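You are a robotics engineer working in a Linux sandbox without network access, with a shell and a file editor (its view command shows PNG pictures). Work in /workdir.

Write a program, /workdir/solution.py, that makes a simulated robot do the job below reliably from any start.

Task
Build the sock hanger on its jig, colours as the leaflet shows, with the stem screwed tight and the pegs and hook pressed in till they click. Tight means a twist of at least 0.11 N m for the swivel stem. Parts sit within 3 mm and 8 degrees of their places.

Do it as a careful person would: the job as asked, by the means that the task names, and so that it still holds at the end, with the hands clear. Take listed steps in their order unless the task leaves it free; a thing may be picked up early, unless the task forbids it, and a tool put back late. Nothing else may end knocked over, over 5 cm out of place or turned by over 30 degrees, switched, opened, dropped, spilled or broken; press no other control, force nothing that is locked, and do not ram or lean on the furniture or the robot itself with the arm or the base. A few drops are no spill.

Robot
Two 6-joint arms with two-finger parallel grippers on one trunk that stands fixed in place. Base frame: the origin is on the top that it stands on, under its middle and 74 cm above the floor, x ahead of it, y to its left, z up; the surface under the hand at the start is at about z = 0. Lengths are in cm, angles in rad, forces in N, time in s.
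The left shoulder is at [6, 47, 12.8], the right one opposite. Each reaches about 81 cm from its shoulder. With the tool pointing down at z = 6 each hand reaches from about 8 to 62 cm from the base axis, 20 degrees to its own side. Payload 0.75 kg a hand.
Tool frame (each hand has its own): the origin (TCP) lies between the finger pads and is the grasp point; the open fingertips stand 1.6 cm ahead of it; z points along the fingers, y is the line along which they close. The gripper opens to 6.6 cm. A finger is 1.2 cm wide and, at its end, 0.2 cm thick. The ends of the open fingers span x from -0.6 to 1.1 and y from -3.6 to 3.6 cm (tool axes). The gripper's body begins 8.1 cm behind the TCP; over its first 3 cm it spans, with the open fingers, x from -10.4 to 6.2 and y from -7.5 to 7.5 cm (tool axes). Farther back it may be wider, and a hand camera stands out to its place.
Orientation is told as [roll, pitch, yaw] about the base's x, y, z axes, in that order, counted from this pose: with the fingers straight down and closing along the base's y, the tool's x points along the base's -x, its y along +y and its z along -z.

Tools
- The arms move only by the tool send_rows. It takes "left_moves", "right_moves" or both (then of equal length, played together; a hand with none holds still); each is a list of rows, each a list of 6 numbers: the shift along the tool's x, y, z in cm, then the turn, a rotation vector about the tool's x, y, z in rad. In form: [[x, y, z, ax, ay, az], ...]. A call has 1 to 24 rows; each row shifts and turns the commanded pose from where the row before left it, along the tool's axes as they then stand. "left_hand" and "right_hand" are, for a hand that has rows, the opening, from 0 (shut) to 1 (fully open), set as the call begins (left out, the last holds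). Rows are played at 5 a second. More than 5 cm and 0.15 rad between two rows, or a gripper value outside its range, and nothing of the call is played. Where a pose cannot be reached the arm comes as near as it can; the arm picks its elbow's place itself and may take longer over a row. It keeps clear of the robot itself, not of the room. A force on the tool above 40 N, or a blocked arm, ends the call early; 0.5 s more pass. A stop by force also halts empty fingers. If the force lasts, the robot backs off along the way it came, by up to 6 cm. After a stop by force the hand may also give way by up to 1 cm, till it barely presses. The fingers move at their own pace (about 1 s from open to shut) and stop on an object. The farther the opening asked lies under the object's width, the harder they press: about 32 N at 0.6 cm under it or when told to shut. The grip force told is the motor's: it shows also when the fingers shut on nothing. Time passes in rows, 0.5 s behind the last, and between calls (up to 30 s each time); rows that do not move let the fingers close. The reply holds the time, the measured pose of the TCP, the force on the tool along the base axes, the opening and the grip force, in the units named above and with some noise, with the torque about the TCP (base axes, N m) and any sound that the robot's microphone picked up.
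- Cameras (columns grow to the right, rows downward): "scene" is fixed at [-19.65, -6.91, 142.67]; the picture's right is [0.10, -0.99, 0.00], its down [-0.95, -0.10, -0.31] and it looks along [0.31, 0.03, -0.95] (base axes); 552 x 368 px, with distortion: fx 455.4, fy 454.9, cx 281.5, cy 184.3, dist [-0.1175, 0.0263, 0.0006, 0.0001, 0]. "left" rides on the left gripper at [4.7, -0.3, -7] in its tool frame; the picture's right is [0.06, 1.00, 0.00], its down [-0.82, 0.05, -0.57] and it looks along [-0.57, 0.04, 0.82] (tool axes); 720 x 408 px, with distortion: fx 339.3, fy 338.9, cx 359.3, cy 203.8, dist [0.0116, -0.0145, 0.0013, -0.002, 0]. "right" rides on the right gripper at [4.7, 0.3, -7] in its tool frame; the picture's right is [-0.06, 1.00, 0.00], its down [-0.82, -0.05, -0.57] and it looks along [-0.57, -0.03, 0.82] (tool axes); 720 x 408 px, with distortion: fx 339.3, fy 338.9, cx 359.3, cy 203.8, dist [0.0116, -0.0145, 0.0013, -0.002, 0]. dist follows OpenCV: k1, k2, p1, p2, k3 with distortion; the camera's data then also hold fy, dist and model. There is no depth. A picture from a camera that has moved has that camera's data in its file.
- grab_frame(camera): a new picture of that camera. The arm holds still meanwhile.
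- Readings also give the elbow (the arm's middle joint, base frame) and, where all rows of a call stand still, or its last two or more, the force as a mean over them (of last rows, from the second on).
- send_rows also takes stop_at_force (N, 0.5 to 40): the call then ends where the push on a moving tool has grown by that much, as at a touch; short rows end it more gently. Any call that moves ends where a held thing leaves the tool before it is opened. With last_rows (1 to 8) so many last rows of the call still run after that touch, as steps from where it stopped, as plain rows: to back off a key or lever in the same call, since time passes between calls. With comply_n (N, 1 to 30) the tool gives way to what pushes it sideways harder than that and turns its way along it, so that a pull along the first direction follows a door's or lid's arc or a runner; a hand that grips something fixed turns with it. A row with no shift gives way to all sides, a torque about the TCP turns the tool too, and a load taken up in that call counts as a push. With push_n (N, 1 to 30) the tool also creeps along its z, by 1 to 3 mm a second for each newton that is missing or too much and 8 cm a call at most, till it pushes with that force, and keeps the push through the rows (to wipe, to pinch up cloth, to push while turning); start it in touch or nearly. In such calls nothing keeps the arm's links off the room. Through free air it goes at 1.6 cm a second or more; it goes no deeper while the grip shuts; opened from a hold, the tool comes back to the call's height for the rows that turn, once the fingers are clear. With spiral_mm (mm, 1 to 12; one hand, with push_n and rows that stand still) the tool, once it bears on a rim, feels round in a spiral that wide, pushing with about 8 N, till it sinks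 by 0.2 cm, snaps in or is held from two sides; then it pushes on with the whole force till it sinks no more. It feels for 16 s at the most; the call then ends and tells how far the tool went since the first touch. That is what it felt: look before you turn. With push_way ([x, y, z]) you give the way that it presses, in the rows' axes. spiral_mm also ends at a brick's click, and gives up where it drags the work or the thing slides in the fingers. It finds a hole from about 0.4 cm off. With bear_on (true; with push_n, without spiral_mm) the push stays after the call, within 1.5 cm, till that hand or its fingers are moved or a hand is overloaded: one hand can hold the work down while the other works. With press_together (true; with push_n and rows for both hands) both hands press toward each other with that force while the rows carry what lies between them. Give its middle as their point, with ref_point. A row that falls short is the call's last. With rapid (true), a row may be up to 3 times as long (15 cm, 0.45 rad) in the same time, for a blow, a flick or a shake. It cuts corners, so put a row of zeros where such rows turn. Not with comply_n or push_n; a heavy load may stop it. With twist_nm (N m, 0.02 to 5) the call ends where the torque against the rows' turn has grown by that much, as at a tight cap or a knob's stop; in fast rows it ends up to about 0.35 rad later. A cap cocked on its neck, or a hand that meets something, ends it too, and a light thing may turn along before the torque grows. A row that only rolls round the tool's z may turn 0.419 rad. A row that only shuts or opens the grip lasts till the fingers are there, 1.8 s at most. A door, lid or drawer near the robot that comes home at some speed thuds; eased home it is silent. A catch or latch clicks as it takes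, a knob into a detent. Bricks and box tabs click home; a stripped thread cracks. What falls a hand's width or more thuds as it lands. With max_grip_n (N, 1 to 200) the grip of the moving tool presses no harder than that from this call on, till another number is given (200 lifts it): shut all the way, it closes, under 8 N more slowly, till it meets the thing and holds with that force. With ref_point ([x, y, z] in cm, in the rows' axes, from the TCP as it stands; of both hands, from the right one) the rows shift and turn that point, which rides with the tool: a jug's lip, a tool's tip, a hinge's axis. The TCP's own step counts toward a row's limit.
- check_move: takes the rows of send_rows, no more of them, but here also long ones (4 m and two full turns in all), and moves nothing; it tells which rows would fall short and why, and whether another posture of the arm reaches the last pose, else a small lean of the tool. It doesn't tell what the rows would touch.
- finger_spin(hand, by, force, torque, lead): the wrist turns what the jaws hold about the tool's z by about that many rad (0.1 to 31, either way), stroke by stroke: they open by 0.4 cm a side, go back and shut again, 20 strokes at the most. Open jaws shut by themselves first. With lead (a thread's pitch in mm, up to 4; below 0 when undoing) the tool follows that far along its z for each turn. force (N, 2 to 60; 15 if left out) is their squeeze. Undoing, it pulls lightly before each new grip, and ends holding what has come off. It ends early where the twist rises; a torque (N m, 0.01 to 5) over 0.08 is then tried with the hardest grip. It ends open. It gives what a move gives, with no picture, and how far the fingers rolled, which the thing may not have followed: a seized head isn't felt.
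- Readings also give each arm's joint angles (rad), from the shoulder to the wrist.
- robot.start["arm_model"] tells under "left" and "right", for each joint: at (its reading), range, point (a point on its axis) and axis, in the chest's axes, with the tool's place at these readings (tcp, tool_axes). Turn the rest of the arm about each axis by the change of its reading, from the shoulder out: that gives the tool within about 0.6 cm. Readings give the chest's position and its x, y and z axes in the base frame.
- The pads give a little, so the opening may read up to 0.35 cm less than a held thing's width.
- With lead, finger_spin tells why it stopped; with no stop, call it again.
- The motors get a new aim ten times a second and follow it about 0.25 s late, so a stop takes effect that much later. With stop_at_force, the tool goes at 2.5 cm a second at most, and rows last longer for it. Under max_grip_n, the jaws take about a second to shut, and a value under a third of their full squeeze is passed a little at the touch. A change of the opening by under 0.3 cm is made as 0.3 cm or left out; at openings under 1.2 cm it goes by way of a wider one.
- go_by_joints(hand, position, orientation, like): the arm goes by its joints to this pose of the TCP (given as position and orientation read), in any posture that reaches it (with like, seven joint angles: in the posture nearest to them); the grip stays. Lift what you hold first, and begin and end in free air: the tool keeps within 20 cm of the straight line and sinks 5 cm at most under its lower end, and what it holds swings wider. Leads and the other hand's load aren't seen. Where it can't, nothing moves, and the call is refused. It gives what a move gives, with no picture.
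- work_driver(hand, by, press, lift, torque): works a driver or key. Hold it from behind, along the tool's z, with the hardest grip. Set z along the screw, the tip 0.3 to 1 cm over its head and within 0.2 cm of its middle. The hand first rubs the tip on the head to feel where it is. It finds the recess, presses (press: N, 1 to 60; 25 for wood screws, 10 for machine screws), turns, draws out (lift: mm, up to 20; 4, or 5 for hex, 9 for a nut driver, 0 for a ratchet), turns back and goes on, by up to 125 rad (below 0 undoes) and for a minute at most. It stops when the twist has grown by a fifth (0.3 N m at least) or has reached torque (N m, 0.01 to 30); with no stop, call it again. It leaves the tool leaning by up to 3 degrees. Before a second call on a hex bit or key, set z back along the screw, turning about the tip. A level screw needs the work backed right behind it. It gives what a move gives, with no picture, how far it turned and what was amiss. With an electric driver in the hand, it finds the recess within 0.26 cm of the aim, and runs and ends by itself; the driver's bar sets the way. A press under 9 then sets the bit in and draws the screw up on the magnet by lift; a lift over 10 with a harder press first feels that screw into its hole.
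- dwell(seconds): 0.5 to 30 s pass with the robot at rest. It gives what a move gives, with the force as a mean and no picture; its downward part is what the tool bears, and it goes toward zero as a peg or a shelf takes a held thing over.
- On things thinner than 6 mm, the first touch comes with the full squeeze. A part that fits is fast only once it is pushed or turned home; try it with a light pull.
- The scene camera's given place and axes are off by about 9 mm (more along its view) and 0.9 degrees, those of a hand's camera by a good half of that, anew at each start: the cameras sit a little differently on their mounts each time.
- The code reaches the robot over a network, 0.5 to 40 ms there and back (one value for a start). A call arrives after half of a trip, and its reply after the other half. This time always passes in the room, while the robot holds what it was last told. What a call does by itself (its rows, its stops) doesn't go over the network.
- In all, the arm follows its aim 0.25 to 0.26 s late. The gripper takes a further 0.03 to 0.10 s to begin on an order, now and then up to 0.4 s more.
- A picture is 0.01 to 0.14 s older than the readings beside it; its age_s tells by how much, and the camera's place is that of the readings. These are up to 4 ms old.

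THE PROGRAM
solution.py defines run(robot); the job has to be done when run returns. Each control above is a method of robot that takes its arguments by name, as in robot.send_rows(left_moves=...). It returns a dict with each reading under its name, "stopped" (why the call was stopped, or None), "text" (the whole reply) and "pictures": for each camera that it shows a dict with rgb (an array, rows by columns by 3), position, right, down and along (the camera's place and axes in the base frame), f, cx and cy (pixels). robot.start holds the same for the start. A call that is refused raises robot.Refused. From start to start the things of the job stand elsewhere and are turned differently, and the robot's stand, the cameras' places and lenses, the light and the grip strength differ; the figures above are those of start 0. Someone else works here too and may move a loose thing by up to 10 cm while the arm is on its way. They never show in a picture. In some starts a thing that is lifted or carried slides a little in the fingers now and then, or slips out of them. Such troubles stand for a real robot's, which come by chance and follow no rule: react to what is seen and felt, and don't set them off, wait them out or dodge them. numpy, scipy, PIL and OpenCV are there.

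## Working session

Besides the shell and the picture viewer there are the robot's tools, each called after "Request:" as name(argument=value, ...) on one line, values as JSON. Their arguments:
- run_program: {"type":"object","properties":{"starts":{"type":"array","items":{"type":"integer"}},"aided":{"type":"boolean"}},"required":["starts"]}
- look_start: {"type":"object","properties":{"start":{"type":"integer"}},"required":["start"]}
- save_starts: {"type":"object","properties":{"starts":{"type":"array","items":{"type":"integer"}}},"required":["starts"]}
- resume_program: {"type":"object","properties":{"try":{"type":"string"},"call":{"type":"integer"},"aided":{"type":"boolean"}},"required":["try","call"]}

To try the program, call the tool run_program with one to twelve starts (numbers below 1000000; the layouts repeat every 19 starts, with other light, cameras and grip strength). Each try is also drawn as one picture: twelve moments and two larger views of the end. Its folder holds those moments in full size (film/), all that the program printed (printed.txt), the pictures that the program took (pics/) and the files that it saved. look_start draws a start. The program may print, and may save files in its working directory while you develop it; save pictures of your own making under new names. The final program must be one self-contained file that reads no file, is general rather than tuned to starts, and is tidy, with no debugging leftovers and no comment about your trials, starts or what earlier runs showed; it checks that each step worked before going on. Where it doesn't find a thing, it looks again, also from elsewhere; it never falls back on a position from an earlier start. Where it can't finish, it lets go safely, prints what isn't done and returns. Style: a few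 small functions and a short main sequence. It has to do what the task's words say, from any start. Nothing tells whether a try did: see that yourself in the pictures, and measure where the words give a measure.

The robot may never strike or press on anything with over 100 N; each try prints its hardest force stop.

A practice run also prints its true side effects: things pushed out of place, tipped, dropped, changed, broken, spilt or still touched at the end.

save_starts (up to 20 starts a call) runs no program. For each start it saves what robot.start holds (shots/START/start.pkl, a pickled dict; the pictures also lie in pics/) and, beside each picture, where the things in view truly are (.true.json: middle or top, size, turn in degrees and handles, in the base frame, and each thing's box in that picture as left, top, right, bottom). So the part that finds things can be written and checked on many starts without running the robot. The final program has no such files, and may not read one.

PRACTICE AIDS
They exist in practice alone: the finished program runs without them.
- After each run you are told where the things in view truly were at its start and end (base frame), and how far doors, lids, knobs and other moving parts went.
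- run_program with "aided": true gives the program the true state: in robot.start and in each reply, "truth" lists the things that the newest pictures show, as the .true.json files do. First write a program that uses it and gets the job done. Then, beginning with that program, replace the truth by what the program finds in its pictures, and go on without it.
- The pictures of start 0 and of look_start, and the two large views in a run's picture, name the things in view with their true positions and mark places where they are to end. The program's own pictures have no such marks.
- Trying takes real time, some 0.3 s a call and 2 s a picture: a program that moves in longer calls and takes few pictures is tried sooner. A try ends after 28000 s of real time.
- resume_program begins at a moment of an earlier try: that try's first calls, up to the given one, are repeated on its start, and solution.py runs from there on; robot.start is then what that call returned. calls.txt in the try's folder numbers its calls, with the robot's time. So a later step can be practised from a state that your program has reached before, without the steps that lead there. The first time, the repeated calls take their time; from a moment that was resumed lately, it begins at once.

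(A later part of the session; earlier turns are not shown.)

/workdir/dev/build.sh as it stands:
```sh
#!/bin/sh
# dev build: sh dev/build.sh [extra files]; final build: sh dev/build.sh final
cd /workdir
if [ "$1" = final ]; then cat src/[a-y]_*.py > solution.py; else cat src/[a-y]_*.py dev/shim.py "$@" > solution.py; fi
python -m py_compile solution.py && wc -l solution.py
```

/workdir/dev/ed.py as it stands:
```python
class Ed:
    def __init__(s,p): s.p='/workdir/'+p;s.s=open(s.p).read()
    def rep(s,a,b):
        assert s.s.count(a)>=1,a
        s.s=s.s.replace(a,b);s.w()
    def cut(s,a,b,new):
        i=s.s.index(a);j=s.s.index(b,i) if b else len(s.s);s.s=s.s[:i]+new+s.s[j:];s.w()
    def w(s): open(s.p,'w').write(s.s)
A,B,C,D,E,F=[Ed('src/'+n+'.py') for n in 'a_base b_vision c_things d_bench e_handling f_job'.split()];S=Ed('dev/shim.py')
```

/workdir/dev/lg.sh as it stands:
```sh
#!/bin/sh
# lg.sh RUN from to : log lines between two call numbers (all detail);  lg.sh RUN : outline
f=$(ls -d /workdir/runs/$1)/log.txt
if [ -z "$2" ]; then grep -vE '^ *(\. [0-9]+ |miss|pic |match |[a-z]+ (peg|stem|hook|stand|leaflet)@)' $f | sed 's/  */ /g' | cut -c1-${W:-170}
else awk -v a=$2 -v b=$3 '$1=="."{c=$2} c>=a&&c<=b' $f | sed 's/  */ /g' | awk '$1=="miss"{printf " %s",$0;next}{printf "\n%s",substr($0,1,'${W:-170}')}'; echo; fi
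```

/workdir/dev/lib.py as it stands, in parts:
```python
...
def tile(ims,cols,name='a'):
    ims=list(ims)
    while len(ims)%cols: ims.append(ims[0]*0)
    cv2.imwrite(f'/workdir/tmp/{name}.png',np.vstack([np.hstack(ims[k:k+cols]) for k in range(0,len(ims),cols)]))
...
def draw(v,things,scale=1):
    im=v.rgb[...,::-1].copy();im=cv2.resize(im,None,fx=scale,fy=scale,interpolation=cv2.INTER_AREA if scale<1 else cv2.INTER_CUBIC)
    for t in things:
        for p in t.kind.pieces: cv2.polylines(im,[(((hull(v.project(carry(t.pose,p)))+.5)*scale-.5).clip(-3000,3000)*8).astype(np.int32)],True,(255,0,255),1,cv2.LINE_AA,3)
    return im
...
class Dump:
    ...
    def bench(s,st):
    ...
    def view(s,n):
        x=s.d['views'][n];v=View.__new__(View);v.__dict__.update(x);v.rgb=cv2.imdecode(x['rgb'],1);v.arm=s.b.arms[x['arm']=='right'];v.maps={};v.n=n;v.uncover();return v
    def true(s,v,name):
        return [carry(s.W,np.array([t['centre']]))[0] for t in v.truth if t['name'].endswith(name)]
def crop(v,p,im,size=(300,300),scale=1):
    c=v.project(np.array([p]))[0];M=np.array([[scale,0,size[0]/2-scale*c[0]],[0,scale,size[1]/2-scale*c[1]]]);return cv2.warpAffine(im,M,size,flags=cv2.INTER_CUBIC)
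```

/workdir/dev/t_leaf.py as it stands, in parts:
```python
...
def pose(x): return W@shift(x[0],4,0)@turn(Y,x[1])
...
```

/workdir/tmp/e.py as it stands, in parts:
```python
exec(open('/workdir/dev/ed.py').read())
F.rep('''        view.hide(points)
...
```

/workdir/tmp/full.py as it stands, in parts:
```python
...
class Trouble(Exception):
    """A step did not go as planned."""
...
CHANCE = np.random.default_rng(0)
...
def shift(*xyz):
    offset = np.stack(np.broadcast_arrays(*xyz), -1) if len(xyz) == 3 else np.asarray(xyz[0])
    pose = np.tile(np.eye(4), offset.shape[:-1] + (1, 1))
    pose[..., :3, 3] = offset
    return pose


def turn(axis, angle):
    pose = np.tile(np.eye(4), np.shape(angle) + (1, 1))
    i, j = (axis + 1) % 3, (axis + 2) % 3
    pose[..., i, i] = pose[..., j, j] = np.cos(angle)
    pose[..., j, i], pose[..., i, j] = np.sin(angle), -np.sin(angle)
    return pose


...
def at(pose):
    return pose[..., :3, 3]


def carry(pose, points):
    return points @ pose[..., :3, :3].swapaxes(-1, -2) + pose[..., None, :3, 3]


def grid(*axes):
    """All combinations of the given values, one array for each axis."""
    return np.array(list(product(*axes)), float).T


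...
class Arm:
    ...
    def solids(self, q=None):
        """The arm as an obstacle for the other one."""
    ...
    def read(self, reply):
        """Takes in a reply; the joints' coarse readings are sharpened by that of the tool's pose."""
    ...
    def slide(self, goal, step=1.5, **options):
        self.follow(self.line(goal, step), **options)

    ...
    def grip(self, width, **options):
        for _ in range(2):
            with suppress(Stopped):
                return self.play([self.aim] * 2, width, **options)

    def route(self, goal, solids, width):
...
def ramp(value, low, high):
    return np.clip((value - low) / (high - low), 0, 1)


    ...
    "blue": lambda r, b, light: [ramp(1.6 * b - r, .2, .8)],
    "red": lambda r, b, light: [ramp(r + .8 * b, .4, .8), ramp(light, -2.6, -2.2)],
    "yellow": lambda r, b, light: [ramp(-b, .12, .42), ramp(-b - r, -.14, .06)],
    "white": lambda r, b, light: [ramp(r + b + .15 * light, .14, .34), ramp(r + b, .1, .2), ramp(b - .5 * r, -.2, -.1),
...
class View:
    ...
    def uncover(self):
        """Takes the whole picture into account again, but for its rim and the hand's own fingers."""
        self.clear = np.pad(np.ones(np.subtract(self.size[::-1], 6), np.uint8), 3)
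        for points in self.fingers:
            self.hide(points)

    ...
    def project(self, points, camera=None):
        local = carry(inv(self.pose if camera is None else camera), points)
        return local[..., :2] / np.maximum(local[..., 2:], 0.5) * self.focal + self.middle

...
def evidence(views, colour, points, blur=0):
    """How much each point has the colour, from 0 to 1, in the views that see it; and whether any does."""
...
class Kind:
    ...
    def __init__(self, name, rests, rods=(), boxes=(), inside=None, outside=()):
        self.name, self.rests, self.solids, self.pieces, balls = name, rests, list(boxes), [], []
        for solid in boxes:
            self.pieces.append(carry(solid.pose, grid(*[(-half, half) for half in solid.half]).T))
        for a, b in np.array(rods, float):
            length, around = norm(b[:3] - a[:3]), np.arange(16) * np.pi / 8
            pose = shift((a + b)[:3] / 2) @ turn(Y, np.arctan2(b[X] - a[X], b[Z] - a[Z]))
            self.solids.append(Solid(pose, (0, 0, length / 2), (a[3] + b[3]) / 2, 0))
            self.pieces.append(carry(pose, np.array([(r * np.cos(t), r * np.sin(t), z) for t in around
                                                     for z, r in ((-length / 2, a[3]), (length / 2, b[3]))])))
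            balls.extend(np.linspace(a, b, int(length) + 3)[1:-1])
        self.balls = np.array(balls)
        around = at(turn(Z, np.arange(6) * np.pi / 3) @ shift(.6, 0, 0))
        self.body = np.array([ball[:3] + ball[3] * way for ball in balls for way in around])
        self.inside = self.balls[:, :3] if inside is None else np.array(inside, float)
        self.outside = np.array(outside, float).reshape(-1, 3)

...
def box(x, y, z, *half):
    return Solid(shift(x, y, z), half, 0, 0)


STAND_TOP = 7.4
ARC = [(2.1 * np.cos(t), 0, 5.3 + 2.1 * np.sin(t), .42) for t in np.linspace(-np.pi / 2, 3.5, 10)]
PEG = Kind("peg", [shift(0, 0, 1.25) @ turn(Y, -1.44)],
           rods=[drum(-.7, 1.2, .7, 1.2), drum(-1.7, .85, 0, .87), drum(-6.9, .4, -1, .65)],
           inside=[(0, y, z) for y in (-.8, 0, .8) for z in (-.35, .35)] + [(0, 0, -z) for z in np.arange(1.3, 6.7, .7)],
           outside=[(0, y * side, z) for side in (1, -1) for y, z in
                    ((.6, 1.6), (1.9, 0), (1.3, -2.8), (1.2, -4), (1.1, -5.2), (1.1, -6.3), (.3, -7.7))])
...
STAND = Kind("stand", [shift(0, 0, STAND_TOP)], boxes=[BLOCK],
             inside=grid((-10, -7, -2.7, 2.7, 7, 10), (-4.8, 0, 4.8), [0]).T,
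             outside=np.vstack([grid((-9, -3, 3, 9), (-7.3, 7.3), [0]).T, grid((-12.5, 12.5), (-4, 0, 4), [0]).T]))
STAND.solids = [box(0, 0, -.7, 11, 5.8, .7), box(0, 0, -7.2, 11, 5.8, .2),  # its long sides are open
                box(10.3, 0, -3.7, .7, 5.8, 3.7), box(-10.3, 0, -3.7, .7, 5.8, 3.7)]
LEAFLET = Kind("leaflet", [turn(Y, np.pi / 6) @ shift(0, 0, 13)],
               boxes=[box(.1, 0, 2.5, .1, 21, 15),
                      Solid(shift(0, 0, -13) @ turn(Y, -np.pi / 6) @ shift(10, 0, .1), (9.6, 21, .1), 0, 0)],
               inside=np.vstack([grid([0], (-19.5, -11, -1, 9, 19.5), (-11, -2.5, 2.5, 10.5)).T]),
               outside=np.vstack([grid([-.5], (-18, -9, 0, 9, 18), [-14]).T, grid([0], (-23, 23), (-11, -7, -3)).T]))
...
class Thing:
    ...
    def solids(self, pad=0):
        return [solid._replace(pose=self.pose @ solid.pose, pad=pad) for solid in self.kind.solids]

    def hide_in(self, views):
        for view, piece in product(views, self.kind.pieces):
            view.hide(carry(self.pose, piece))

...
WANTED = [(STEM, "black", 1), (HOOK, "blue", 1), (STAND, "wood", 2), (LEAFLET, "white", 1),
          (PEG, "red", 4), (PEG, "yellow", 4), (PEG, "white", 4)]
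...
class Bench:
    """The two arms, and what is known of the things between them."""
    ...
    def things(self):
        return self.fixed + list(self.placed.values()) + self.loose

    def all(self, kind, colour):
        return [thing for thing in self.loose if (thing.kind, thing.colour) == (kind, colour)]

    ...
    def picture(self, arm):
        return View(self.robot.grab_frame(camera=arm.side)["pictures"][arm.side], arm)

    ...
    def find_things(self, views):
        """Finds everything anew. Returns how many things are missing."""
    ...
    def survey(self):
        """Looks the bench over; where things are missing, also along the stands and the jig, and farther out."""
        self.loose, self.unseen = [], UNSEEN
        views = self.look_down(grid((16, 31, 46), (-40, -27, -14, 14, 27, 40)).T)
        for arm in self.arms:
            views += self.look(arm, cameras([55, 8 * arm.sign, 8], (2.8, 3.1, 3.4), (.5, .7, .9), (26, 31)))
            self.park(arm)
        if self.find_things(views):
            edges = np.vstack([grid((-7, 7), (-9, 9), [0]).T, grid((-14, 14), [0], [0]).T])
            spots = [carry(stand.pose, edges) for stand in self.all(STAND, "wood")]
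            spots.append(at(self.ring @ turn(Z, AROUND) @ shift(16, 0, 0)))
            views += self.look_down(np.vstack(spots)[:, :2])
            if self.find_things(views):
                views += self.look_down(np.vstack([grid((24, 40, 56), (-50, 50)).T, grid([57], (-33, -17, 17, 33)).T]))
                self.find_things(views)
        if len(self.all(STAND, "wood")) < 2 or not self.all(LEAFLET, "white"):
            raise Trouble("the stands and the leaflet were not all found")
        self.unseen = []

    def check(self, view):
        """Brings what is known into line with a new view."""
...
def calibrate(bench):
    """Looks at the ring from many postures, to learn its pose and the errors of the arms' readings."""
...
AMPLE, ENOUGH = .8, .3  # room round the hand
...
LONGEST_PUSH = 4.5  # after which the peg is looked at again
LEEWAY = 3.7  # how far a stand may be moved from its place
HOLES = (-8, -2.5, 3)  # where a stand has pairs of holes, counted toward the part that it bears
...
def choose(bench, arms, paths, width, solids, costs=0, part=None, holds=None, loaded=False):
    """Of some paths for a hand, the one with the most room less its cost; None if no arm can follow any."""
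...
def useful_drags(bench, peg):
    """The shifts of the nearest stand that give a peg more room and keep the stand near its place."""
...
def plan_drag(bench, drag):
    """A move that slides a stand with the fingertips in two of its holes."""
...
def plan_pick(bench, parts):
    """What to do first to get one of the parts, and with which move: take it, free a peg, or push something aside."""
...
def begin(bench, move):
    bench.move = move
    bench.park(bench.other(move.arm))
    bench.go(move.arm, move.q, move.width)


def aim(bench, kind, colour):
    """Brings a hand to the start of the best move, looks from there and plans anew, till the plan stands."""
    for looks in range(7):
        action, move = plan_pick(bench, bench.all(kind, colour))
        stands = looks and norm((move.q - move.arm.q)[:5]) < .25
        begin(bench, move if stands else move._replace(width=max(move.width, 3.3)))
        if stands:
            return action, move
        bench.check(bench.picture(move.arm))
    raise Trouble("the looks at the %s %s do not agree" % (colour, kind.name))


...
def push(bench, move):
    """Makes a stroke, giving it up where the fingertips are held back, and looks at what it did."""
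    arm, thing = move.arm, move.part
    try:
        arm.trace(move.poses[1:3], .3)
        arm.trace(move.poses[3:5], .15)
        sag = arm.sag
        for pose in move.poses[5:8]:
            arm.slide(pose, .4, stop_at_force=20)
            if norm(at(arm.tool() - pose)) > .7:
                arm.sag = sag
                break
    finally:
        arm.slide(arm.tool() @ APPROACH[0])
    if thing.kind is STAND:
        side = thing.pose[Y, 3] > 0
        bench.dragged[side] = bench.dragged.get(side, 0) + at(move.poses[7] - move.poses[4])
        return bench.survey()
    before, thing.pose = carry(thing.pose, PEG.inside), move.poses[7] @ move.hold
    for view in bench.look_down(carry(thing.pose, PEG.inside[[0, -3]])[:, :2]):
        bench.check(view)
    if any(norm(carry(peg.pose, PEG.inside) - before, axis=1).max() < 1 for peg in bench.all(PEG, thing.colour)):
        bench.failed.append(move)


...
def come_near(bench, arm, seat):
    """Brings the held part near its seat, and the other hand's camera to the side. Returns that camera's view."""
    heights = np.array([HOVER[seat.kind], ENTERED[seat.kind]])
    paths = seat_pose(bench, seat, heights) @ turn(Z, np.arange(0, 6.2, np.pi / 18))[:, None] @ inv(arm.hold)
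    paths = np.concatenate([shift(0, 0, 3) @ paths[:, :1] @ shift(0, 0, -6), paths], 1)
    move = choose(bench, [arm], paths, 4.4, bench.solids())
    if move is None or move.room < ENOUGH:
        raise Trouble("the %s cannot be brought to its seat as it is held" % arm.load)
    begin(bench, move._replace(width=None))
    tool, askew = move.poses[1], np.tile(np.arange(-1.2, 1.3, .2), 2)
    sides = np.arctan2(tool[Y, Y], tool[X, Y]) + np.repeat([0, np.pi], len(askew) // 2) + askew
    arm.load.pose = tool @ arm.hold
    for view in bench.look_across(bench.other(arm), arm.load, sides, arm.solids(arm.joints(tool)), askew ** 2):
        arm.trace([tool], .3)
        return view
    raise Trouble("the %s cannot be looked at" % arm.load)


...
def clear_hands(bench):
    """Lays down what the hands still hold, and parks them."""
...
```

View /workdir/tmp/a.png

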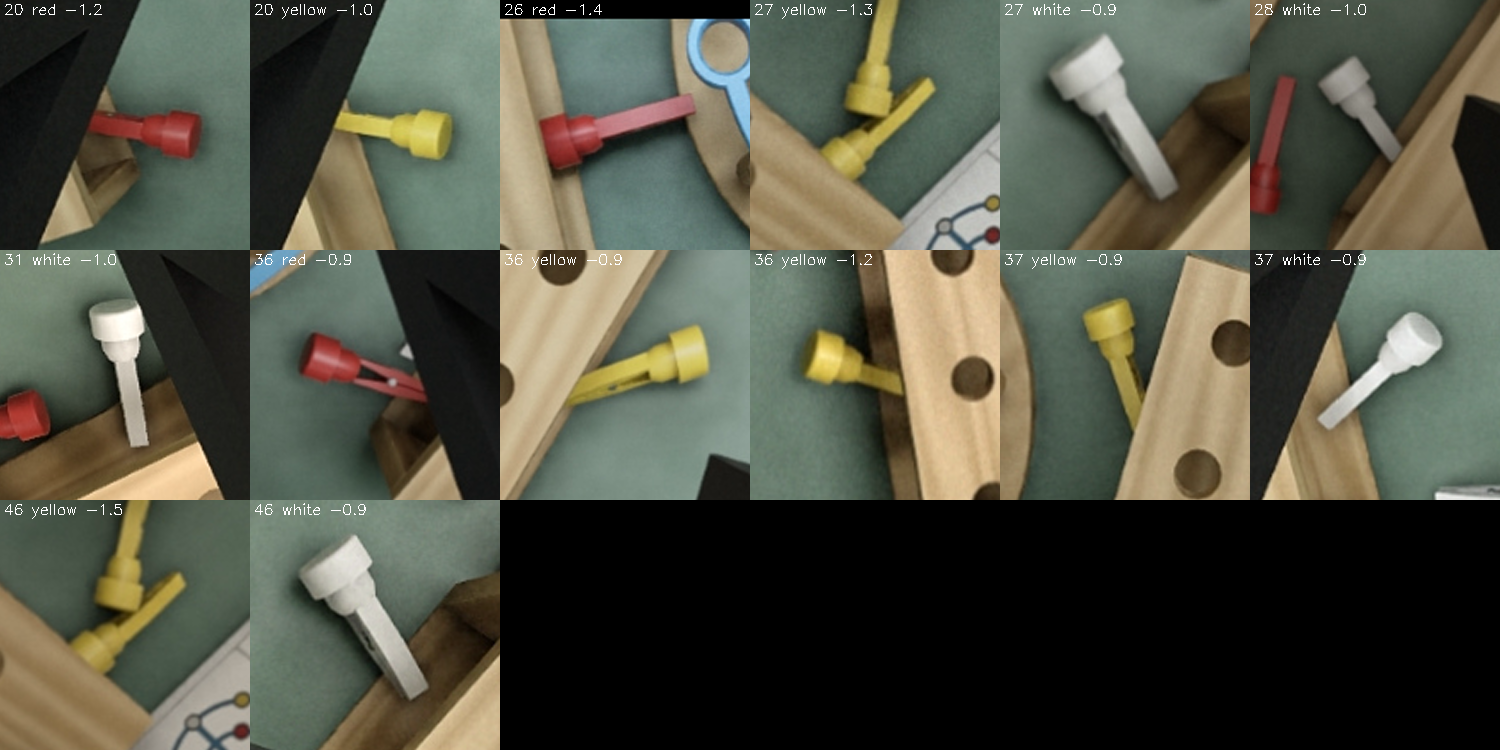

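```bash
cd /workdir && export OMP_NUM_THREADS=1; cat > dev/t_s6.py <<'E'
# replay the first stage of each run's first survey (and chosen later ones); error statistics
exec(open('/workdir/dev/lib.py').read())
import os
if os.environ.get('P'): exec(open(os.environ['P']).read())
MID={'peg':-3.1,'stem':-.6,'hook':3.2,'stand':-3.1};ALL={}
for run in sys.argv[1:]:
    run,*which=run.split(':');D_=Dump(run);S_=[e for e,E_ in enumerate(D_.ev) if E_['name']=='survey']
    for w in which or [0]:
        e=S_[int(w)]+1;first=D_.ev[e-1]['view'];b=D_.bench(e);V=[D_.view(n) for n in range(first,D_.ev[e]['view'])];t=time.time();miss=b.find_things(V)
        T={}
        for v in V:
            for x in v.truth: T[x['name'],tuple(np.round(np.array(x['centre'])/1.).tolist())]=(x['name'],carry(D_.W,np.array([x['centre']]))[0])
        out=[]
        for th in b.loose:
            if th.kind is LEAFLET: continue
            c=at(th.pose@shift(0,0,MID[th.kind.name]));d=min([norm((p-c)[:2]) for n,p in T.values() if n.endswith(th.kind.name)] or [99]);ALL.setdefault(str(th),[]).append(d)
            if d>.6: out.append('%s %s off %.1f'%(th,c,d))
        lack=[(k.name,c) for k,c,n in WANTED if len(b.all(k,c))+sum((p.kind,p.colour)==(k,c) for p in b.placed.values())<n]
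        if lack or out: print(run,w,'missing',lack,out,flush=True)
for k,d in ALL.items(): print(k,len(d),'median %.2f p90 %.2f'%(np.median(d),np.percentile(d,90)),end='; ')
E
R1=$(ls runs | grep "^034"); R2=$(ls runs | grep "^040")
python dev/t_s6.py $R1 > tmp/o1 & python dev/t_s6.py $R2 040_start36:2:3:4 040_start35:1:7 > tmp/o2; wait; cat tmp/o1; echo; cat tmp/o2; echo
python - <<'E'
exec(open('dev/ed.py').read())
B.rep('''[ramp(r + .8 * b, .4, .8), ramp''','''[ramp(r + .8 * b, .35, .65), ramp''')
B.rep('''[ramp(-b, .12, .42), ramp(-b - r, -.14, .06)]''','''[ramp(.25 * light - b, .18, .38), ramp(.17 * light - b - r, -.1, .04)]''')
C.rep('''        for solid in boxes:
            self.pieces.append(carry(solid.pose, grid(*[(-half, half) for half in solid.half]).T))
''','')
C.rep('''        self.name, self.rests, self.solids, self.pieces, balls = name, rests, list(boxes), [], []
''','''        self.name, self.rests, self.solids, balls = name, rests, list(boxes), []
        self.pieces = self.covers = [box_corners(solid) for solid in boxes]
''')
C.rep('''STAND_TOP = 7.4
''','''def box_corners(solid):
    return carry(solid.pose, grid(*[(-half, half) for half in solid.half]).T)


STAND_TOP = 7.4
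''')
C.rep('''STAND.solids = [box(0, 0, -.7, 11, 5.8, .7), box(0, 0, -7.2, 11, 5.8, .2),  # its long sides are open
                box(10.3, 0, -3.7, .7, 5.8, 3.7), box(-10.3, 0, -3.7, .7, 5.8, 3.7)]
''','''STAND.solids = [box(0, 0, -.7, 11, 5.8, .7), box(10.3, 0, -3.7, .7, 5.8, 3.7), box(-10.3, 0, -3.7, .7, 5.8, 3.7),
                box(0, 0, -7.2, 11, 5.8, .2)]  # its long sides are open, and a peg may lie on its floor
STAND.covers = [box_corners(solid) for solid in STAND.solids[:3]]
''')
C.rep('product(views, self.kind.pieces)','product(views, self.kind.covers)')
D.rep('grid((-7, 7), (-9, 9), [0])','grid((-7, 7), (-6.5, 6.5), [0])')
E
python dev/t_s6.py $R1 > tmp/o1 & python dev/t_s6.py $R2 040_start36:2:3:4 040_start35:1:7 > tmp/o2; wait; echo NEW; cat tmp/o1; echo; cat tmp/o2
```

```text
034_start22 0 missing [('leaflet', 'white')] []
034_start23 0 missing [('peg', 'red')] []
034_start27 0 missing [('peg', 'yellow')] []
034_start30 0 missing [('peg', 'red')] ['white peg [ 47.77 -28.41   0.85] off 0.6']
black stem 8 median 0.10 p90 0.14; blue hook 8 median 0.07 p90 0.12; wood stand 16 median 0.07 p90 0.12; red peg 30 median 0.11 p90 0.18; yellow peg 31 median 0.10 p90 0.18; white peg 32 median 0.11 p90 0.24; 
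040_start31 0 missing [('peg', 'red')] []
040_start33 0 missing [('peg', 'yellow')] []
040_start34 0 missing [('peg', 'red')] []
040_start35 0 missing [('peg', 'yellow')] []
040_start49 0 missing [('peg', 'red')] ['white peg [ 47.72 -28.39   0.85] off 0.7']
040_start36 2 missing [('peg', 'yellow')] []
040_start36 3 missing [('peg', 'yellow')] []
040_start36 4 missing [('peg', 'yellow')] []
black stem 15 median 0.07 p90 0.15; blue hook 15 median 0.11 p90 0.16; wood stand 30 median 0.06 p90 0.12; red peg 37 median 0.10 p90 0.17; yellow peg 43 median 0.11 p90 0.24; white peg 41 median 0.11 p90 0.31; 
NEW
034_start22 0 missing [('leaflet', 'white')] []
034_start23 0 missing [('peg', 'red')] []
034_start27 0 missing [] ['yellow peg [51.15 -6.02  0.85] off 0.7']
034_start30 0 missing [('peg', 'red')] ['white peg [ 47.77 -28.41   0.85] off 0.6']
black stem 8 median 0.10 p90 0.14; blue hook 8 median 0.07 p90 0.12; wood stand 16 median 0.07 p90 0.12; red peg 30 median 0.11 p90 0.17; yellow peg 32 median 0.09 p90 0.17; white peg 32 median 0.11 p90 0.24; 
040_start31 0 missing [('peg', 'red')] []
040_start33 0 missing [('peg', 'yellow')] []
040_start35 0 missing [('peg', 'yellow')] []
040_start46 0 missing [] ['yellow peg [51.26 -6.11  0.85] off 0.8']
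040_start49 0 missing [('peg', 'red')] ['white peg [ 47.72 -28.39   0.85] off 0.7']
040_start36 2 missing [('peg', 'yellow')] []
040_start36 3 missing [('peg', 'yellow')] []
040_start36 4 missing [('peg', 'yellow')] []
black stem 15 median 0.07 p90 0.15; blue hook 15 median 0.11 p90 0.16; wood stand 30 median 0.06 p90 0.12; red peg 38 median 0.09 p90 0.18; yellow peg 43 median 0.09 p90 0.22; white peg 41 median 0.11 p90 0.31; 
```

```bash
cd /workdir && export OMP_NUM_THREADS=1; cat > tmp/p.py <<'E'
exec(open('/workdir/dev/lib.py').read())
ims=[]
for run,w,stage,p in (('040_start46',0,1,(51.3,-6.1)),('040_start49',0,1,(47.7,-28.4)),('040_start36',2,2,(33,39))):
    D_=Dump(run);S_=[e for e,E_ in enumerate(D_.ev) if E_['name']=='survey'];e=S_[w]+stage;first=D_.ev[S_[w]]['view'];b=D_.bench(e);V=[D_.view(n) for n in range(first,D_.ev[e]['view'])]
    print(run,b.find_things(V));p=np.r_[p,1.];L=[]
    for v in V:
        u=v.project(p[None])[0];v.uncover()
        for t in b.things():
            if t.kind is not PEG: t.hide_in([v])
        s=evidence([v],'red',p+grid((-3,0,3),(-3,0,3),[0]).T)[1].mean()
        if (u>10).all() and (u<np.array(v.size)-10).all(): L.append((s-.005*norm(at(v.pose)-p),v))
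    for _,v in sorted(L,key=lambda x:-x[0])[:4]:
        im=crop(v,p,draw(v,[t for t in b.loose if t.kind is PEG]),(300,300),norm(at(v.pose)-p)/339*18);cv2.putText(im,str(v.n),(3,14),0,.5,(255,255,255));ims.append(im)
    print(min([t for v in V for t in D_.true(v,'peg')],key=lambda t:norm(t-p)))
tile(ims,4)
E
python tmp/p.py
```

```text
040_start46 0
[50.65 -5.56  0.9 ]
040_start49 1
[ 47.18 -28.83   0.9 ]
040_start36 0
[34.47 40.29  1.  ]
```

View /workdir/tmp/a.png

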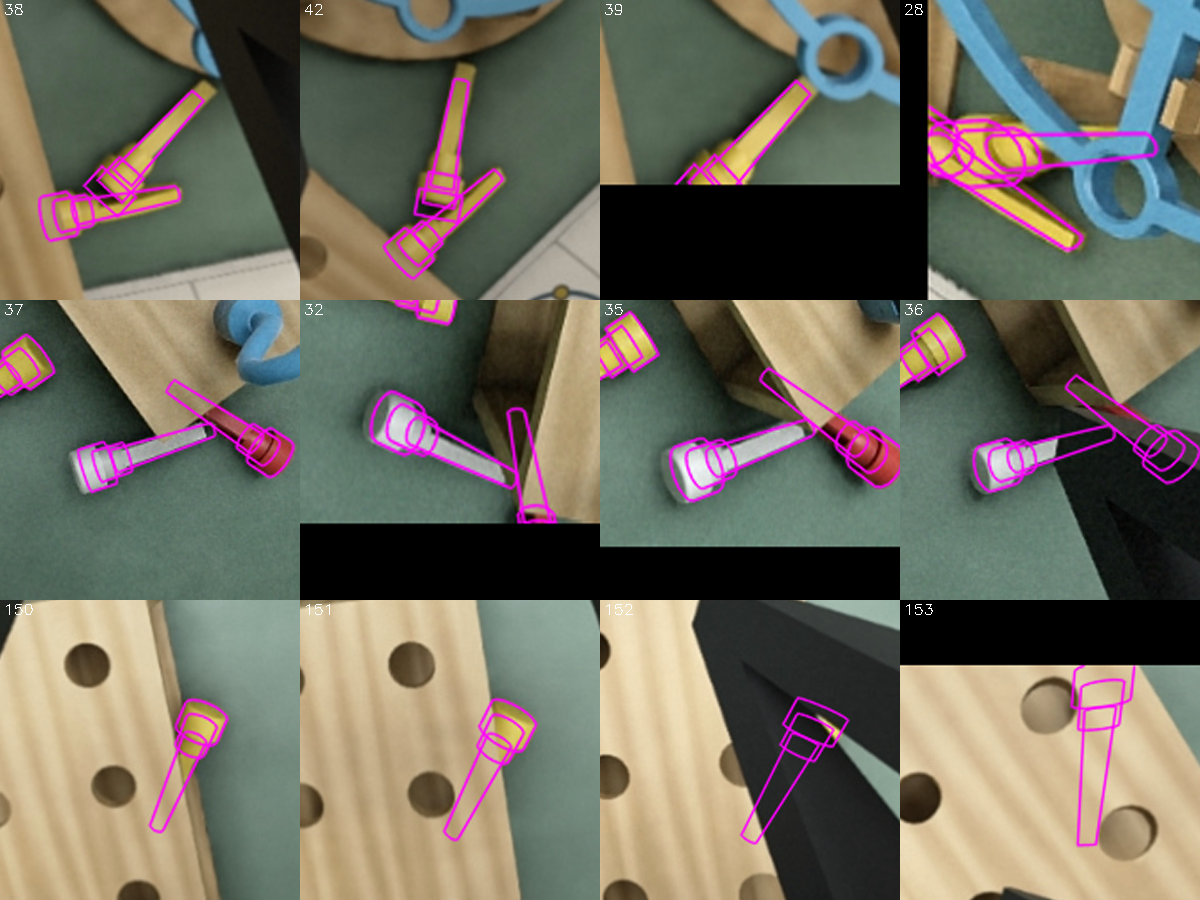

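```bash
cd /workdir && python - <<'E'
exec(open('dev/ed.py').read())
E.rep('''    for looks in range(7):
        action, move = plan_pick(bench, bench.all(kind, colour))
        stands = looks and norm((move.q - move.arm.q)[:5]) < .25
''','''    earlier = []
    while len(earlier) < 7:
        action, move = plan_pick(bench, bench.all(kind, colour))
        stands = any(old.arm is move.arm and norm((move.q - old.q)[:5]) < .25 for old in earlier)
''')
E.rep('''        bench.check(bench.picture(move.arm))
    raise''','''        bench.check(bench.picture(move.arm))
        earlier.append(move)
    raise''')
E.rep('''            arm.slide(pose, .4, stop_at_force=20)
''','''            with suppress(Stopped):
                arm.slide(pose, .4, stop_at_force=20)
''')
E
cat > dev/x6.py <<'E'


def _run(robot):
    bench = Bench(robot)
    calibrate(bench); bench.survey()
    for side in (1, -1):
        for k in range(2):
            stand = [s for s in bench.all(STAND, 'wood') if s.pose[1, 3] * side > 0][0]
            drags = []
            for heading in np.arange(0, 6.2, np.pi / 6):
                fake = Thing(PEG, 'red', stand.pose @ shift(0, 0, -7.4) @ turn(Z, heading) @ shift(9 + 4 * abs(np.cos(heading)), 0, 0) @ turn(Z, 1.57) @ PEG.rests[0])
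                bench.loose.append(fake); drags += [d for d in useful_drags(bench, fake) if d.stand is stand and not set(d.swept) - {fake}]; bench.loose.remove(fake)
            if not drags: print('no drag', side); continue
            drag = max(drags, key=lambda d: norm(d.offset) + CHANCE.uniform(0, 1))
            move = plan_drag(bench, drag); begin(bench, move); bench.check(bench.picture(move.arm))
            move = plan_drag(bench, drag); begin(bench, move); p0 = stand.pose; c = _D['calls']
            push(bench, move)
            p1 = [s for s in bench.all(STAND, 'wood') if s.pose[1, 3] * side > 0][0].pose
            print(side, 'c', c, 'want', drag.offset[:2], 'got', at(p1 - p0)[:2], 'turn %.1f' % np.degrees(np.arctan((inv(p0) @ p1)[1, 0] / (inv(p0) @ p1)[0, 0])))
    clear_hands(bench)
E
sh dev/build.sh dev/x6.py
```

```text
1668 solution.py
```

Request:
run_program(starts=[2,10,16,5], aided=true)

```text
start 2: the program ran to its end; ended at 460 s after 321 calls; force stops 0; side effects: none; picture: runs/041_start2/film.png
truly, at the start (base frame, cm): hanging peg middle [19.1, 30.2, 0.8], turned -51.0 degrees; hanging peg middle [50.0, -12.6, 0.8], turned 113.0 degrees; hanging peg middle [39.7, 21.1, 0.8], turned -151.0 degrees; hanging peg middle [51.0, -2.9, 0.8], turned -136.0 degrees; hanging peg middle [17.8, -5.3, 0.8], turned 95.0 degrees; hanging peg middle [37.9, 43.5, 0.8], turned 118.0 degrees; hanging peg middle [20.3, -25.2, 0.8], turned 96.0 degrees; hanging peg middle [21.4, 43.5, 0.8], turned 102.0 degrees; hanging peg middle [18.2, 36.6, 0.8], turned -56.0 degrees; hanging peg middle [31.8, -13.4, 1.0], turned -56.0 degrees; hanging peg middle [50.8, 36.4, 0.8], turned -143.0 degrees; hanging peg middle [40.5,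 -12.0, 0.9], turned -39.0 degrees; swivel hook middle [42.8, -22.0, 12.1], turned -90.0 degrees; hanger ring middle [36.0, 5.0, 8.9], turned -90.0 degrees; peg stand middle [34.5, -22.0, 4.3], turned -90.0 degrees; peg stand middle [34.5, 32.0, 4.3], turned -90.0 degrees
truly, at the end (base frame, cm): hanging peg middle [19.1, 30.2, 0.8], turned -51.0 degrees; hanging peg middle [50.0, -12.6, 0.8], turned 113.0 degrees; hanging peg middle [39.7, 21.1, 0.8], turned -151.0 degrees; hanging peg middle [51.0, -2.9, 0.8], turned -136.0 degrees; hanging peg middle [17.8, -5.3, 0.8], turned 95.0 degrees; hanging peg middle [37.9, 43.5, 0.8], turned 118.0 degrees; hanging peg middle [20.3, -25.2, 0.8], turned 96.0 degrees; hanging peg middle [21.4, 43.5, 0.8], turned 102.0 degrees; hanging peg middle [18.2, 36.6, 0.8], turned -56.0 degrees; hanging peg middle [31.8, -13.5, 0.9], turned -69.0 degrees; hanging peg middle [50.8, 36.4, 0.8], turned -143.0 degrees; hanging peg middle [40.5, -12.0, 0.9], turned -39.0 degrees; swivel stem middle [44.2, 32.1, 10.5], turned -90.0 degrees; swivel hook middle [42.0, -23.4, 12.1], turned -89.0 degrees; peg stand middle [35.9, 32.2, 4.3], turned -90.0 degrees; peg stand middle [33.7, -23.6, 4.3], turned -89.0 degrees
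1 c 101 want [-1.6  -0.92] got [-1.53 -0.46] turn 0.2
1 c 155 want [3.45 0.93] got [2.98 0.61] turn -0.3
-1 c 210 want [ 1.85 -3.2 ] got [ 1.38 -2.42] turn 1.4
-1 c 265 want [-2.33  1.42] got [-2.24  0.86] turn -0.5
calls 321 pics 127 real 450 cpu 65

start 10: the program ran to its end; ended at 316 s after 211 calls; force stops 0; side effects: none; picture: runs/041_start10/film.png
truly, at the start (base frame, cm): hanging peg middle [17.6, 36.4, 0.8], turned -159.0 degrees; hanging peg middle [10.6, -32.5, 0.8], turned 169.0 degrees; hanging peg middle [50.7, 18.2, 0.8], turned -34.0 degrees; hanging peg middle [48.8, -26.8, 0.8], turned 56.0 degrees; hanging peg middle [43.5, -31.8, 0.9], turned 24.0 degrees; hanging peg middle [49.5, 15.5, 0.8], turned 126.0 degrees; hanging peg middle [12.5, -22.8, 0.8], turned -166.0 degrees; hanging peg middle [10.5, 27.5, 0.8], turned 151.0 degrees; hanging peg middle [26.3, 18.1, 1.0], turned 132.0 degrees; hanging peg middle [11.8, -27.9, 0.8], turned -105.0 degrees; hanging peg middle [32.5, 39.0, 0.8], turned -164.0 degrees; hanging peg middle [38.0, -38.0, 0.9], turned -72.0 degrees; swivel stem middle [42.9, 23.4, 10.5], turned -95.0 degrees; swivel hook middle [37.8, -27.0, 12.1], turned -90.0 degrees; hanger ring middle [31.0, 0.0, 8.9], turned -90.0 degrees; peg stand middle [29.5, -27.0, 4.3], turned -90.0 degrees
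truly, at the end (base frame, cm): hanging peg middle [17.6, 36.4, 0.8], turned -159.0 degrees; hanging peg middle [10.6, -32.5, 0.8], turned 169.0 degrees; hanging peg middle [50.7, 18.2, 0.8], turned -34.0 degrees; hanging peg middle [48.8, -26.8, 0.8], turned 56.0 degrees; hanging peg middle [43.5, -31.8, 0.9], turned 24.0 degrees; hanging peg middle [49.5, 15.5, 0.8], turned 126.0 degrees; hanging peg middle [12.5, -22.8, 0.8], turned -166.0 degrees; hanging peg middle [10.5, 27.5, 0.8], turned 151.0 degrees; hanging peg middle [26.3, 18.1, 1.0], turned 132.0 degrees; hanging peg middle [11.8, -27.9, 0.8], turned -105.0 degrees; hanging peg middle [32.5, 39.0, 0.8], turned -164.0 degrees; hanging peg middle [38.0, -38.0, 0.9], turned -72.0 degrees; swivel stem middle [42.9, 23.4, 10.5], turned -95.0 degrees; swivel hook middle [36.6, -25.8, 12.1], turned -90.0 degrees; peg stand middle [28.3, -25.8, 4.3], turned -90.0 degrees; peg stand middle [34.7, 24.1, 4.3], turned -95.0 degrees
no drag 1
no drag 1
-1 c 100 want [2.62 2.62] got [2.25 1.79] turn 0.1
-1 c 157 want [-3.54 -1.01] got [-3.56 -0.53] turn 0.0
calls 211 pics 85 real 323 cpu 48

start 16: the program ran to its end; ended at 478 s after 320 calls; force stops 0; side effects: none; picture: runs/041_start16/film.png
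truly, at the start (base frame, cm): hanging peg middle [38.2, 44.4, 0.9], turned -167.0 degrees; hanging peg middle [48.6, -34.7, 0.9], turned -107.0 degrees; hanging peg middle [31.8, 23.4, 0.8], turned -14.0 degrees; hanging peg middle [37.5, -11.4, 0.8], turned 143.0 degrees; hanging peg middle [21.1, -24.2, 0.8], turned -94.0 degrees; hanging peg middle [53.3, 31.9, 0.8], turned -147.0 degrees; hanging peg middle [25.8, 34.5, 0.9], turned -4.0 degrees; hanging peg middle [31.7, 47.7, 0.8], turned 105.0 degrees; hanging peg middle [19.5, -30.6, 0.8], turned -4.0 degrees; hanging peg middle [27.7, 45.0, 0.8], turned 9.0 degrees; hanging peg middle [26.4, -30.9, 0.8], turned 151.0 degrees; swivel stem middle [47.9, 34.2, 10.5], turned -102.0 degrees; swivel hook middle [52.6, -25.7, 12.1], turned -98.0 degrees; hanger ring middle [36.0, 5.0, 8.9], turned -90.0 degrees; peg stand middle [44.3, -24.6, 4.3], turned -98.0 degrees; peg stand middle [39.8, 35.8, 4.3], turned -102.0 degrees
truly, at the end (base frame, cm): hanging peg middle [38.2, 44.4, 0.9], turned -167.0 degrees; hanging peg middle [48.6, -34.7, 0.9], turned -107.0 degrees; hanging peg middle [31.8, 23.4, 0.8], turned -14.0 degrees; hanging peg middle [37.5, -11.4, 0.8], turned 143.0 degrees; hanging peg middle [21.1, -24.2, 0.8], turned -94.0 degrees; hanging peg middle [53.3, 31.9, 0.8], turned -147.0 degrees; hanging peg middle [56.7, -27.4, 0.8], turned -102.0 degrees; hanging peg middle [25.8, 34.5, 0.9], turned -4.0 degrees; hanging peg middle [31.7, 47.7, 0.8], turned 105.0 degrees; hanging peg middle [19.5, -30.6, 0.8], turned -4.0 degrees; hanging peg middle [27.7, 45.0, 0.8], turned 9.0 degrees; hanging peg middle [26.4, -30.9, 0.8], turned 151.0 degrees; swivel stem middle [47.9, 34.2, 10.5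], turned -102.0 degrees; swivel hook middle [51.2, -23.4, 12.1], turned -98.0 degrees; peg stand middle [39.8, 35.8, 4.3], turned -102.0 degrees; peg stand middle [43.0, -22.3, 4.3], turned -98.0 degrees
no drag 1
no drag 1
-1 c 168 want [-2.62  2.62] got [-2.32  1.82] turn -0.3
-1 c 224 want [1.66 0.96] got [1.04 0.43] turn -0.0
calls 320 pics 135 real 454 cpu 78

start 5: the program ran to its end; ended at 458 s after 317 calls; force stops 0; side effects: none; picture: runs/041_start5/film.png
truly, at the start (base frame, cm): hanging peg middle [27.1, 33.8, 0.9], turned -122.0 degrees; hanging peg middle [28.1, -40.9, 0.9], turned -28.0 degrees; hanging peg middle [22.1, 13.0, 0.8], turned 90.0 degrees; hanging peg middle [21.7, -41.3, 0.8], turned 70.0 degrees; hanging peg middle [44.2, -21.9, 0.8], turned -164.0 degrees; hanging peg middle [20.5, 30.8, 0.8], turned 47.0 degrees; hanging peg middle [15.3, -30.8, 0.8], turned 129.0 degrees; hanging peg middle [19.8, 35.9, 0.8], turned 29.0 degrees; hanging peg middle [16.9, 14.2, 0.8], turned 89.0 degrees; hanging peg middle [17.6, -22.8, 0.8], turned 138.0 degrees; hanging peg middle [51.1, 24.8, 0.8], turned 172.0 degrees; hanging peg middle [48.5, -36.0, 0.8], turned 70.0 degrees; swivel stem middle [41.4, 23.2, 10.5], turned -102.0 degrees; swivel hook middle [42.8, -32.0, 12.1], turned -90.0 degrees; hanger ring middle [36.0, -5.0, 8.9], turned -90.0 degrees; peg stand middle [34.5, -32.0, 4.3], turned -90.0 degrees
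truly, at the end (base frame, cm): hanging peg middle [27.1, 33.8, 0.9], turned -122.0 degrees; hanging peg middle [28.1, -40.9, 0.9], turned -28.0 degrees; hanging peg middle [22.1, 13.0, 0.8], turned 90.0 degrees; hanging peg middle [21.7, -41.3, 0.8], turned 70.0 degrees; hanging peg middle [44.2, -21.9, 0.8], turned -164.0 degrees; hanging peg middle [20.5, 30.8, 0.8], turned 47.0 degrees; hanging peg middle [15.3, -30.8, 0.8], turned 129.0 degrees; hanging peg middle [19.8, 35.9, 0.8], turned 29.0 degrees; hanging peg middle [16.9, 14.2, 0.8], turned 89.0 degrees; hanging peg middle [17.6, -22.8, 0.8], turned 138.0 degrees; hanging peg middle [51.1, 24.8, 0.8], turned 172.0 degrees; hanging peg middle [48.5, -36.0, 0.8], turned 70.0 degrees; swivel stem middle [42.5, 23.2, 10.5], turned -102.0 degrees; swivel hook middle [44.1, -30.4, 12.1], turned -91.0 degrees; peg stand middle [35.9, -30.3, 4.3], turned -91.0 degrees; peg stand middle [34.4, 24.8, 4.3], turned -102.0 degrees
1 c 100 want [-0.96 -3.57] got [-0.99 -2.45] turn 6.0
1 c 154 want [2.74 3.1 ] got [2.17 2.44] turn -6.0
-1 c 208 want [-0.92  1.6 ] got [-0.9   0.63] turn -0.6
-1 c 263 want [2.78 1.6 ] got [2.32 1.11] turn 0.3
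calls 317 pics 127 real 451 cpu 65
```

```bash
cd /workdir && W=150 sh dev/lg.sh 041_start5 100 109 | head -20;  W=150 sh dev/lg.sh 041_start2 210 219 | head -20
```

```text
 . 100 170.1 l 2 [30.6 25.66 18.28] F [-1.9, 1.3, -1.2] Tz -0.05 w 5.2 0.0 q [0. 1.4 0.53] 
> push Move(left room 0.80 score 0.72 w5.25 to [29.75 21.91 18.45] z[ 0. -0. -1.] q[ 0.72 -0.09 1.82 0.01 1.39 0.52] wood stand@[32.96 25.02 7.4 ][0. 
 . 101 172.4 l 7 [30.73 25.59 14.9 ] F [1.7, 0.5, 1.5] Tz 0.03 w 5.2 0.0 q [0.01 1.28 0.53]   miss [ 0.02 0.1 -0.05]
 . 102 174.2 l 6 [30.74 25.43 12.48] F [0.6, 0.1, 0.8] Tz 0.01 w 5.2 0.0 q [0.01 1.19 0.52]   miss [ 0.04 -0.05 0.03]
 . 103 175.7 l 5 [30.72 25.46 10.45] F [1.0, -0.6, 1.9] Tz 0.04 w 5.2 0.0 q [0.01 1.12 0.52]   miss [ 0.01 -0.03 -0. ]
 . 104 177.3 l 5 [30.68 25.48 8.5 ] F [-0.1, -0.9, 1.6] Tz 0.07 w 5.2 0.1 q [0.01 1.05 0.52]   miss [-0.03 -0.01 0.05]
 . 105 178.9 l 5 [30.39 24.6 8.29] F [-2.1, 4.2, -0.8] Tz 0.0 w 5.17 0.0 q [0. 1.07 0.55]   miss [-0. 0.3 -0.16]
 . 106 180.5 l 5 [30.03 23.27 8.37] F [-2.2, 4.0, -0.5] Tz -0.08 w 5.17 0.0 q [0.01 1.07 0.58]   miss [-0.04 0.17 -0.08]
 . 107 182.0 l 5 [29.82 22.05 8.44] F [-1.7, 5.1, 0.5] Tz -0.07 w 5.2 0.4 q [0.01 1.08 0.62]   miss [ 0.07 0.13 -0.01]
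 . 108 184.2 l 8 [29.74 21.93 18.31] F [0.3, -0.5, -2.2] Tz 0.03 w 5.2 0.0 q [0.01 1.4 0.62]   miss [-0.09 -0.08 -0.13]
 > survey call 108 ev 5
 . 109 185.6 l 4 [23.51 26.8 23.47] F [-0.1, -0.1, -2.6] Tz 0.02 w 6.6 0.0 q [0.12 1.83 0.52] 
 pic 44 left call 110 [21.51 27.06 30.45]

 . 210 313.5 r 2 [ 32.63 -22.15 18.3 ] F [-2.2, -1.4, -1.0] Tz -0.04 w 5.19 0.0 q [0.02 1.44 0.76] 
> push Move(right room 0.80 score 0.72 w5.25 to [ 34.44 -25.42 18.45] z[ 0. -0. -1.] q[0.75 0.02 1.69 0.02 1.44 0.76] wood stand@[ 34.89 -22.24 7.4 ][
 . 211 315.8 r 7 [ 32.55 -22.21 14.99] F [-0.4, 0.7, 0.9] Tz -0.04 w 5.19 0.1 q [0.02 1.33 0.76]   miss [-0.04 0. 0.04]
 . 212 317.5 r 6 [ 32.54 -22.31 12.33] F [1.2, 0.3, 3.0] Tz 0.05 w 5.19 0.1 q [0.02 1.24 0.76]   miss [-0.05 -0.09 -0.12]
 . 213 319.1 r 5 [ 32.59 -22.24 10.56] F [0.5, 1.0, 1.4] Tz 0.0 w 5.19 0.1 q [0.02 1.19 0.76]   miss [ 0. -0.02 0.11]
 . 214 320.6 r 5 [ 32.57 -22.21 8.49] F [0.1, 0.5, 1.5] Tz -0.01 w 5.19 0.0 q [0.02 1.12 0.76]   miss [-0.02 0.01 0.04]
 . 215 322.2 r 5 [ 32.88 -23.04 8.32] F [0.9, 4.3, -0.5] Tz -0.02 w 5.19 0.1 q [0.03 1.12 0.73]   miss [-0.33 0.25 -0.13]
 . 216 324.0 r 6 [ 33.76 -24.12 8.38] F [0.5, 3.9, 1.6] Tz -0.03 w 5.19 0.0 q [0.02 1.11 0.69]   miss [-0.07 0.23 -0.07]
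 . 217 325.5 r 5 [ 34.42 -25.31 8.43] F [1.9, 5.4, 0.1] Tz -0.01 w 5.19 0.1 q [0.02 1.11 0.65]   miss [-0.03 0.11 -0.02]
 . 218 327.6 r 8 [ 34.43 -25.45 18.3 ] F [0.6, 0.0, -2.4] Tz 0.03 w 5.19 0.0 q [0.02 1.44 0.66]   miss [ 0.04 -0.14 -0.13]
 > survey call 218 ev 13
 . 219 329.8 r 8 [ 33.83 -43.41 34.66] F [0.9, 0.4, -0.6] Tz -0.07 w 5.19 0.2 q [ 0. 1.69 -0. ] 
```

```bash
cd /workdir && python - <<'E'
exec(open('dev/ed.py').read())
E.rep('LEEWAY = 3.7 ','LEEWAY = 4.0 ')
F.rep('''    move = choose(bench, [arm], paths, 4.4, bench.solids())
    if move is None or move.room < ENOUGH:
        raise Trouble("the %s cannot be brought''','''    costs = .3 * np.abs(paths[:, 1, X, Y]) * (seat.colour == "white")  # or it would be seen against the leaflet
    move = choose(bench, [arm], paths, 4.4, bench.solids(), costs)
    if move is None or move.room < ENOUGH:
        raise Trouble("the %s cannot be brought''')
E
sh dev/build.sh; rm -rf tmp/src_042; cp -r src tmp/src_042
```

```text
1649 solution.py
```

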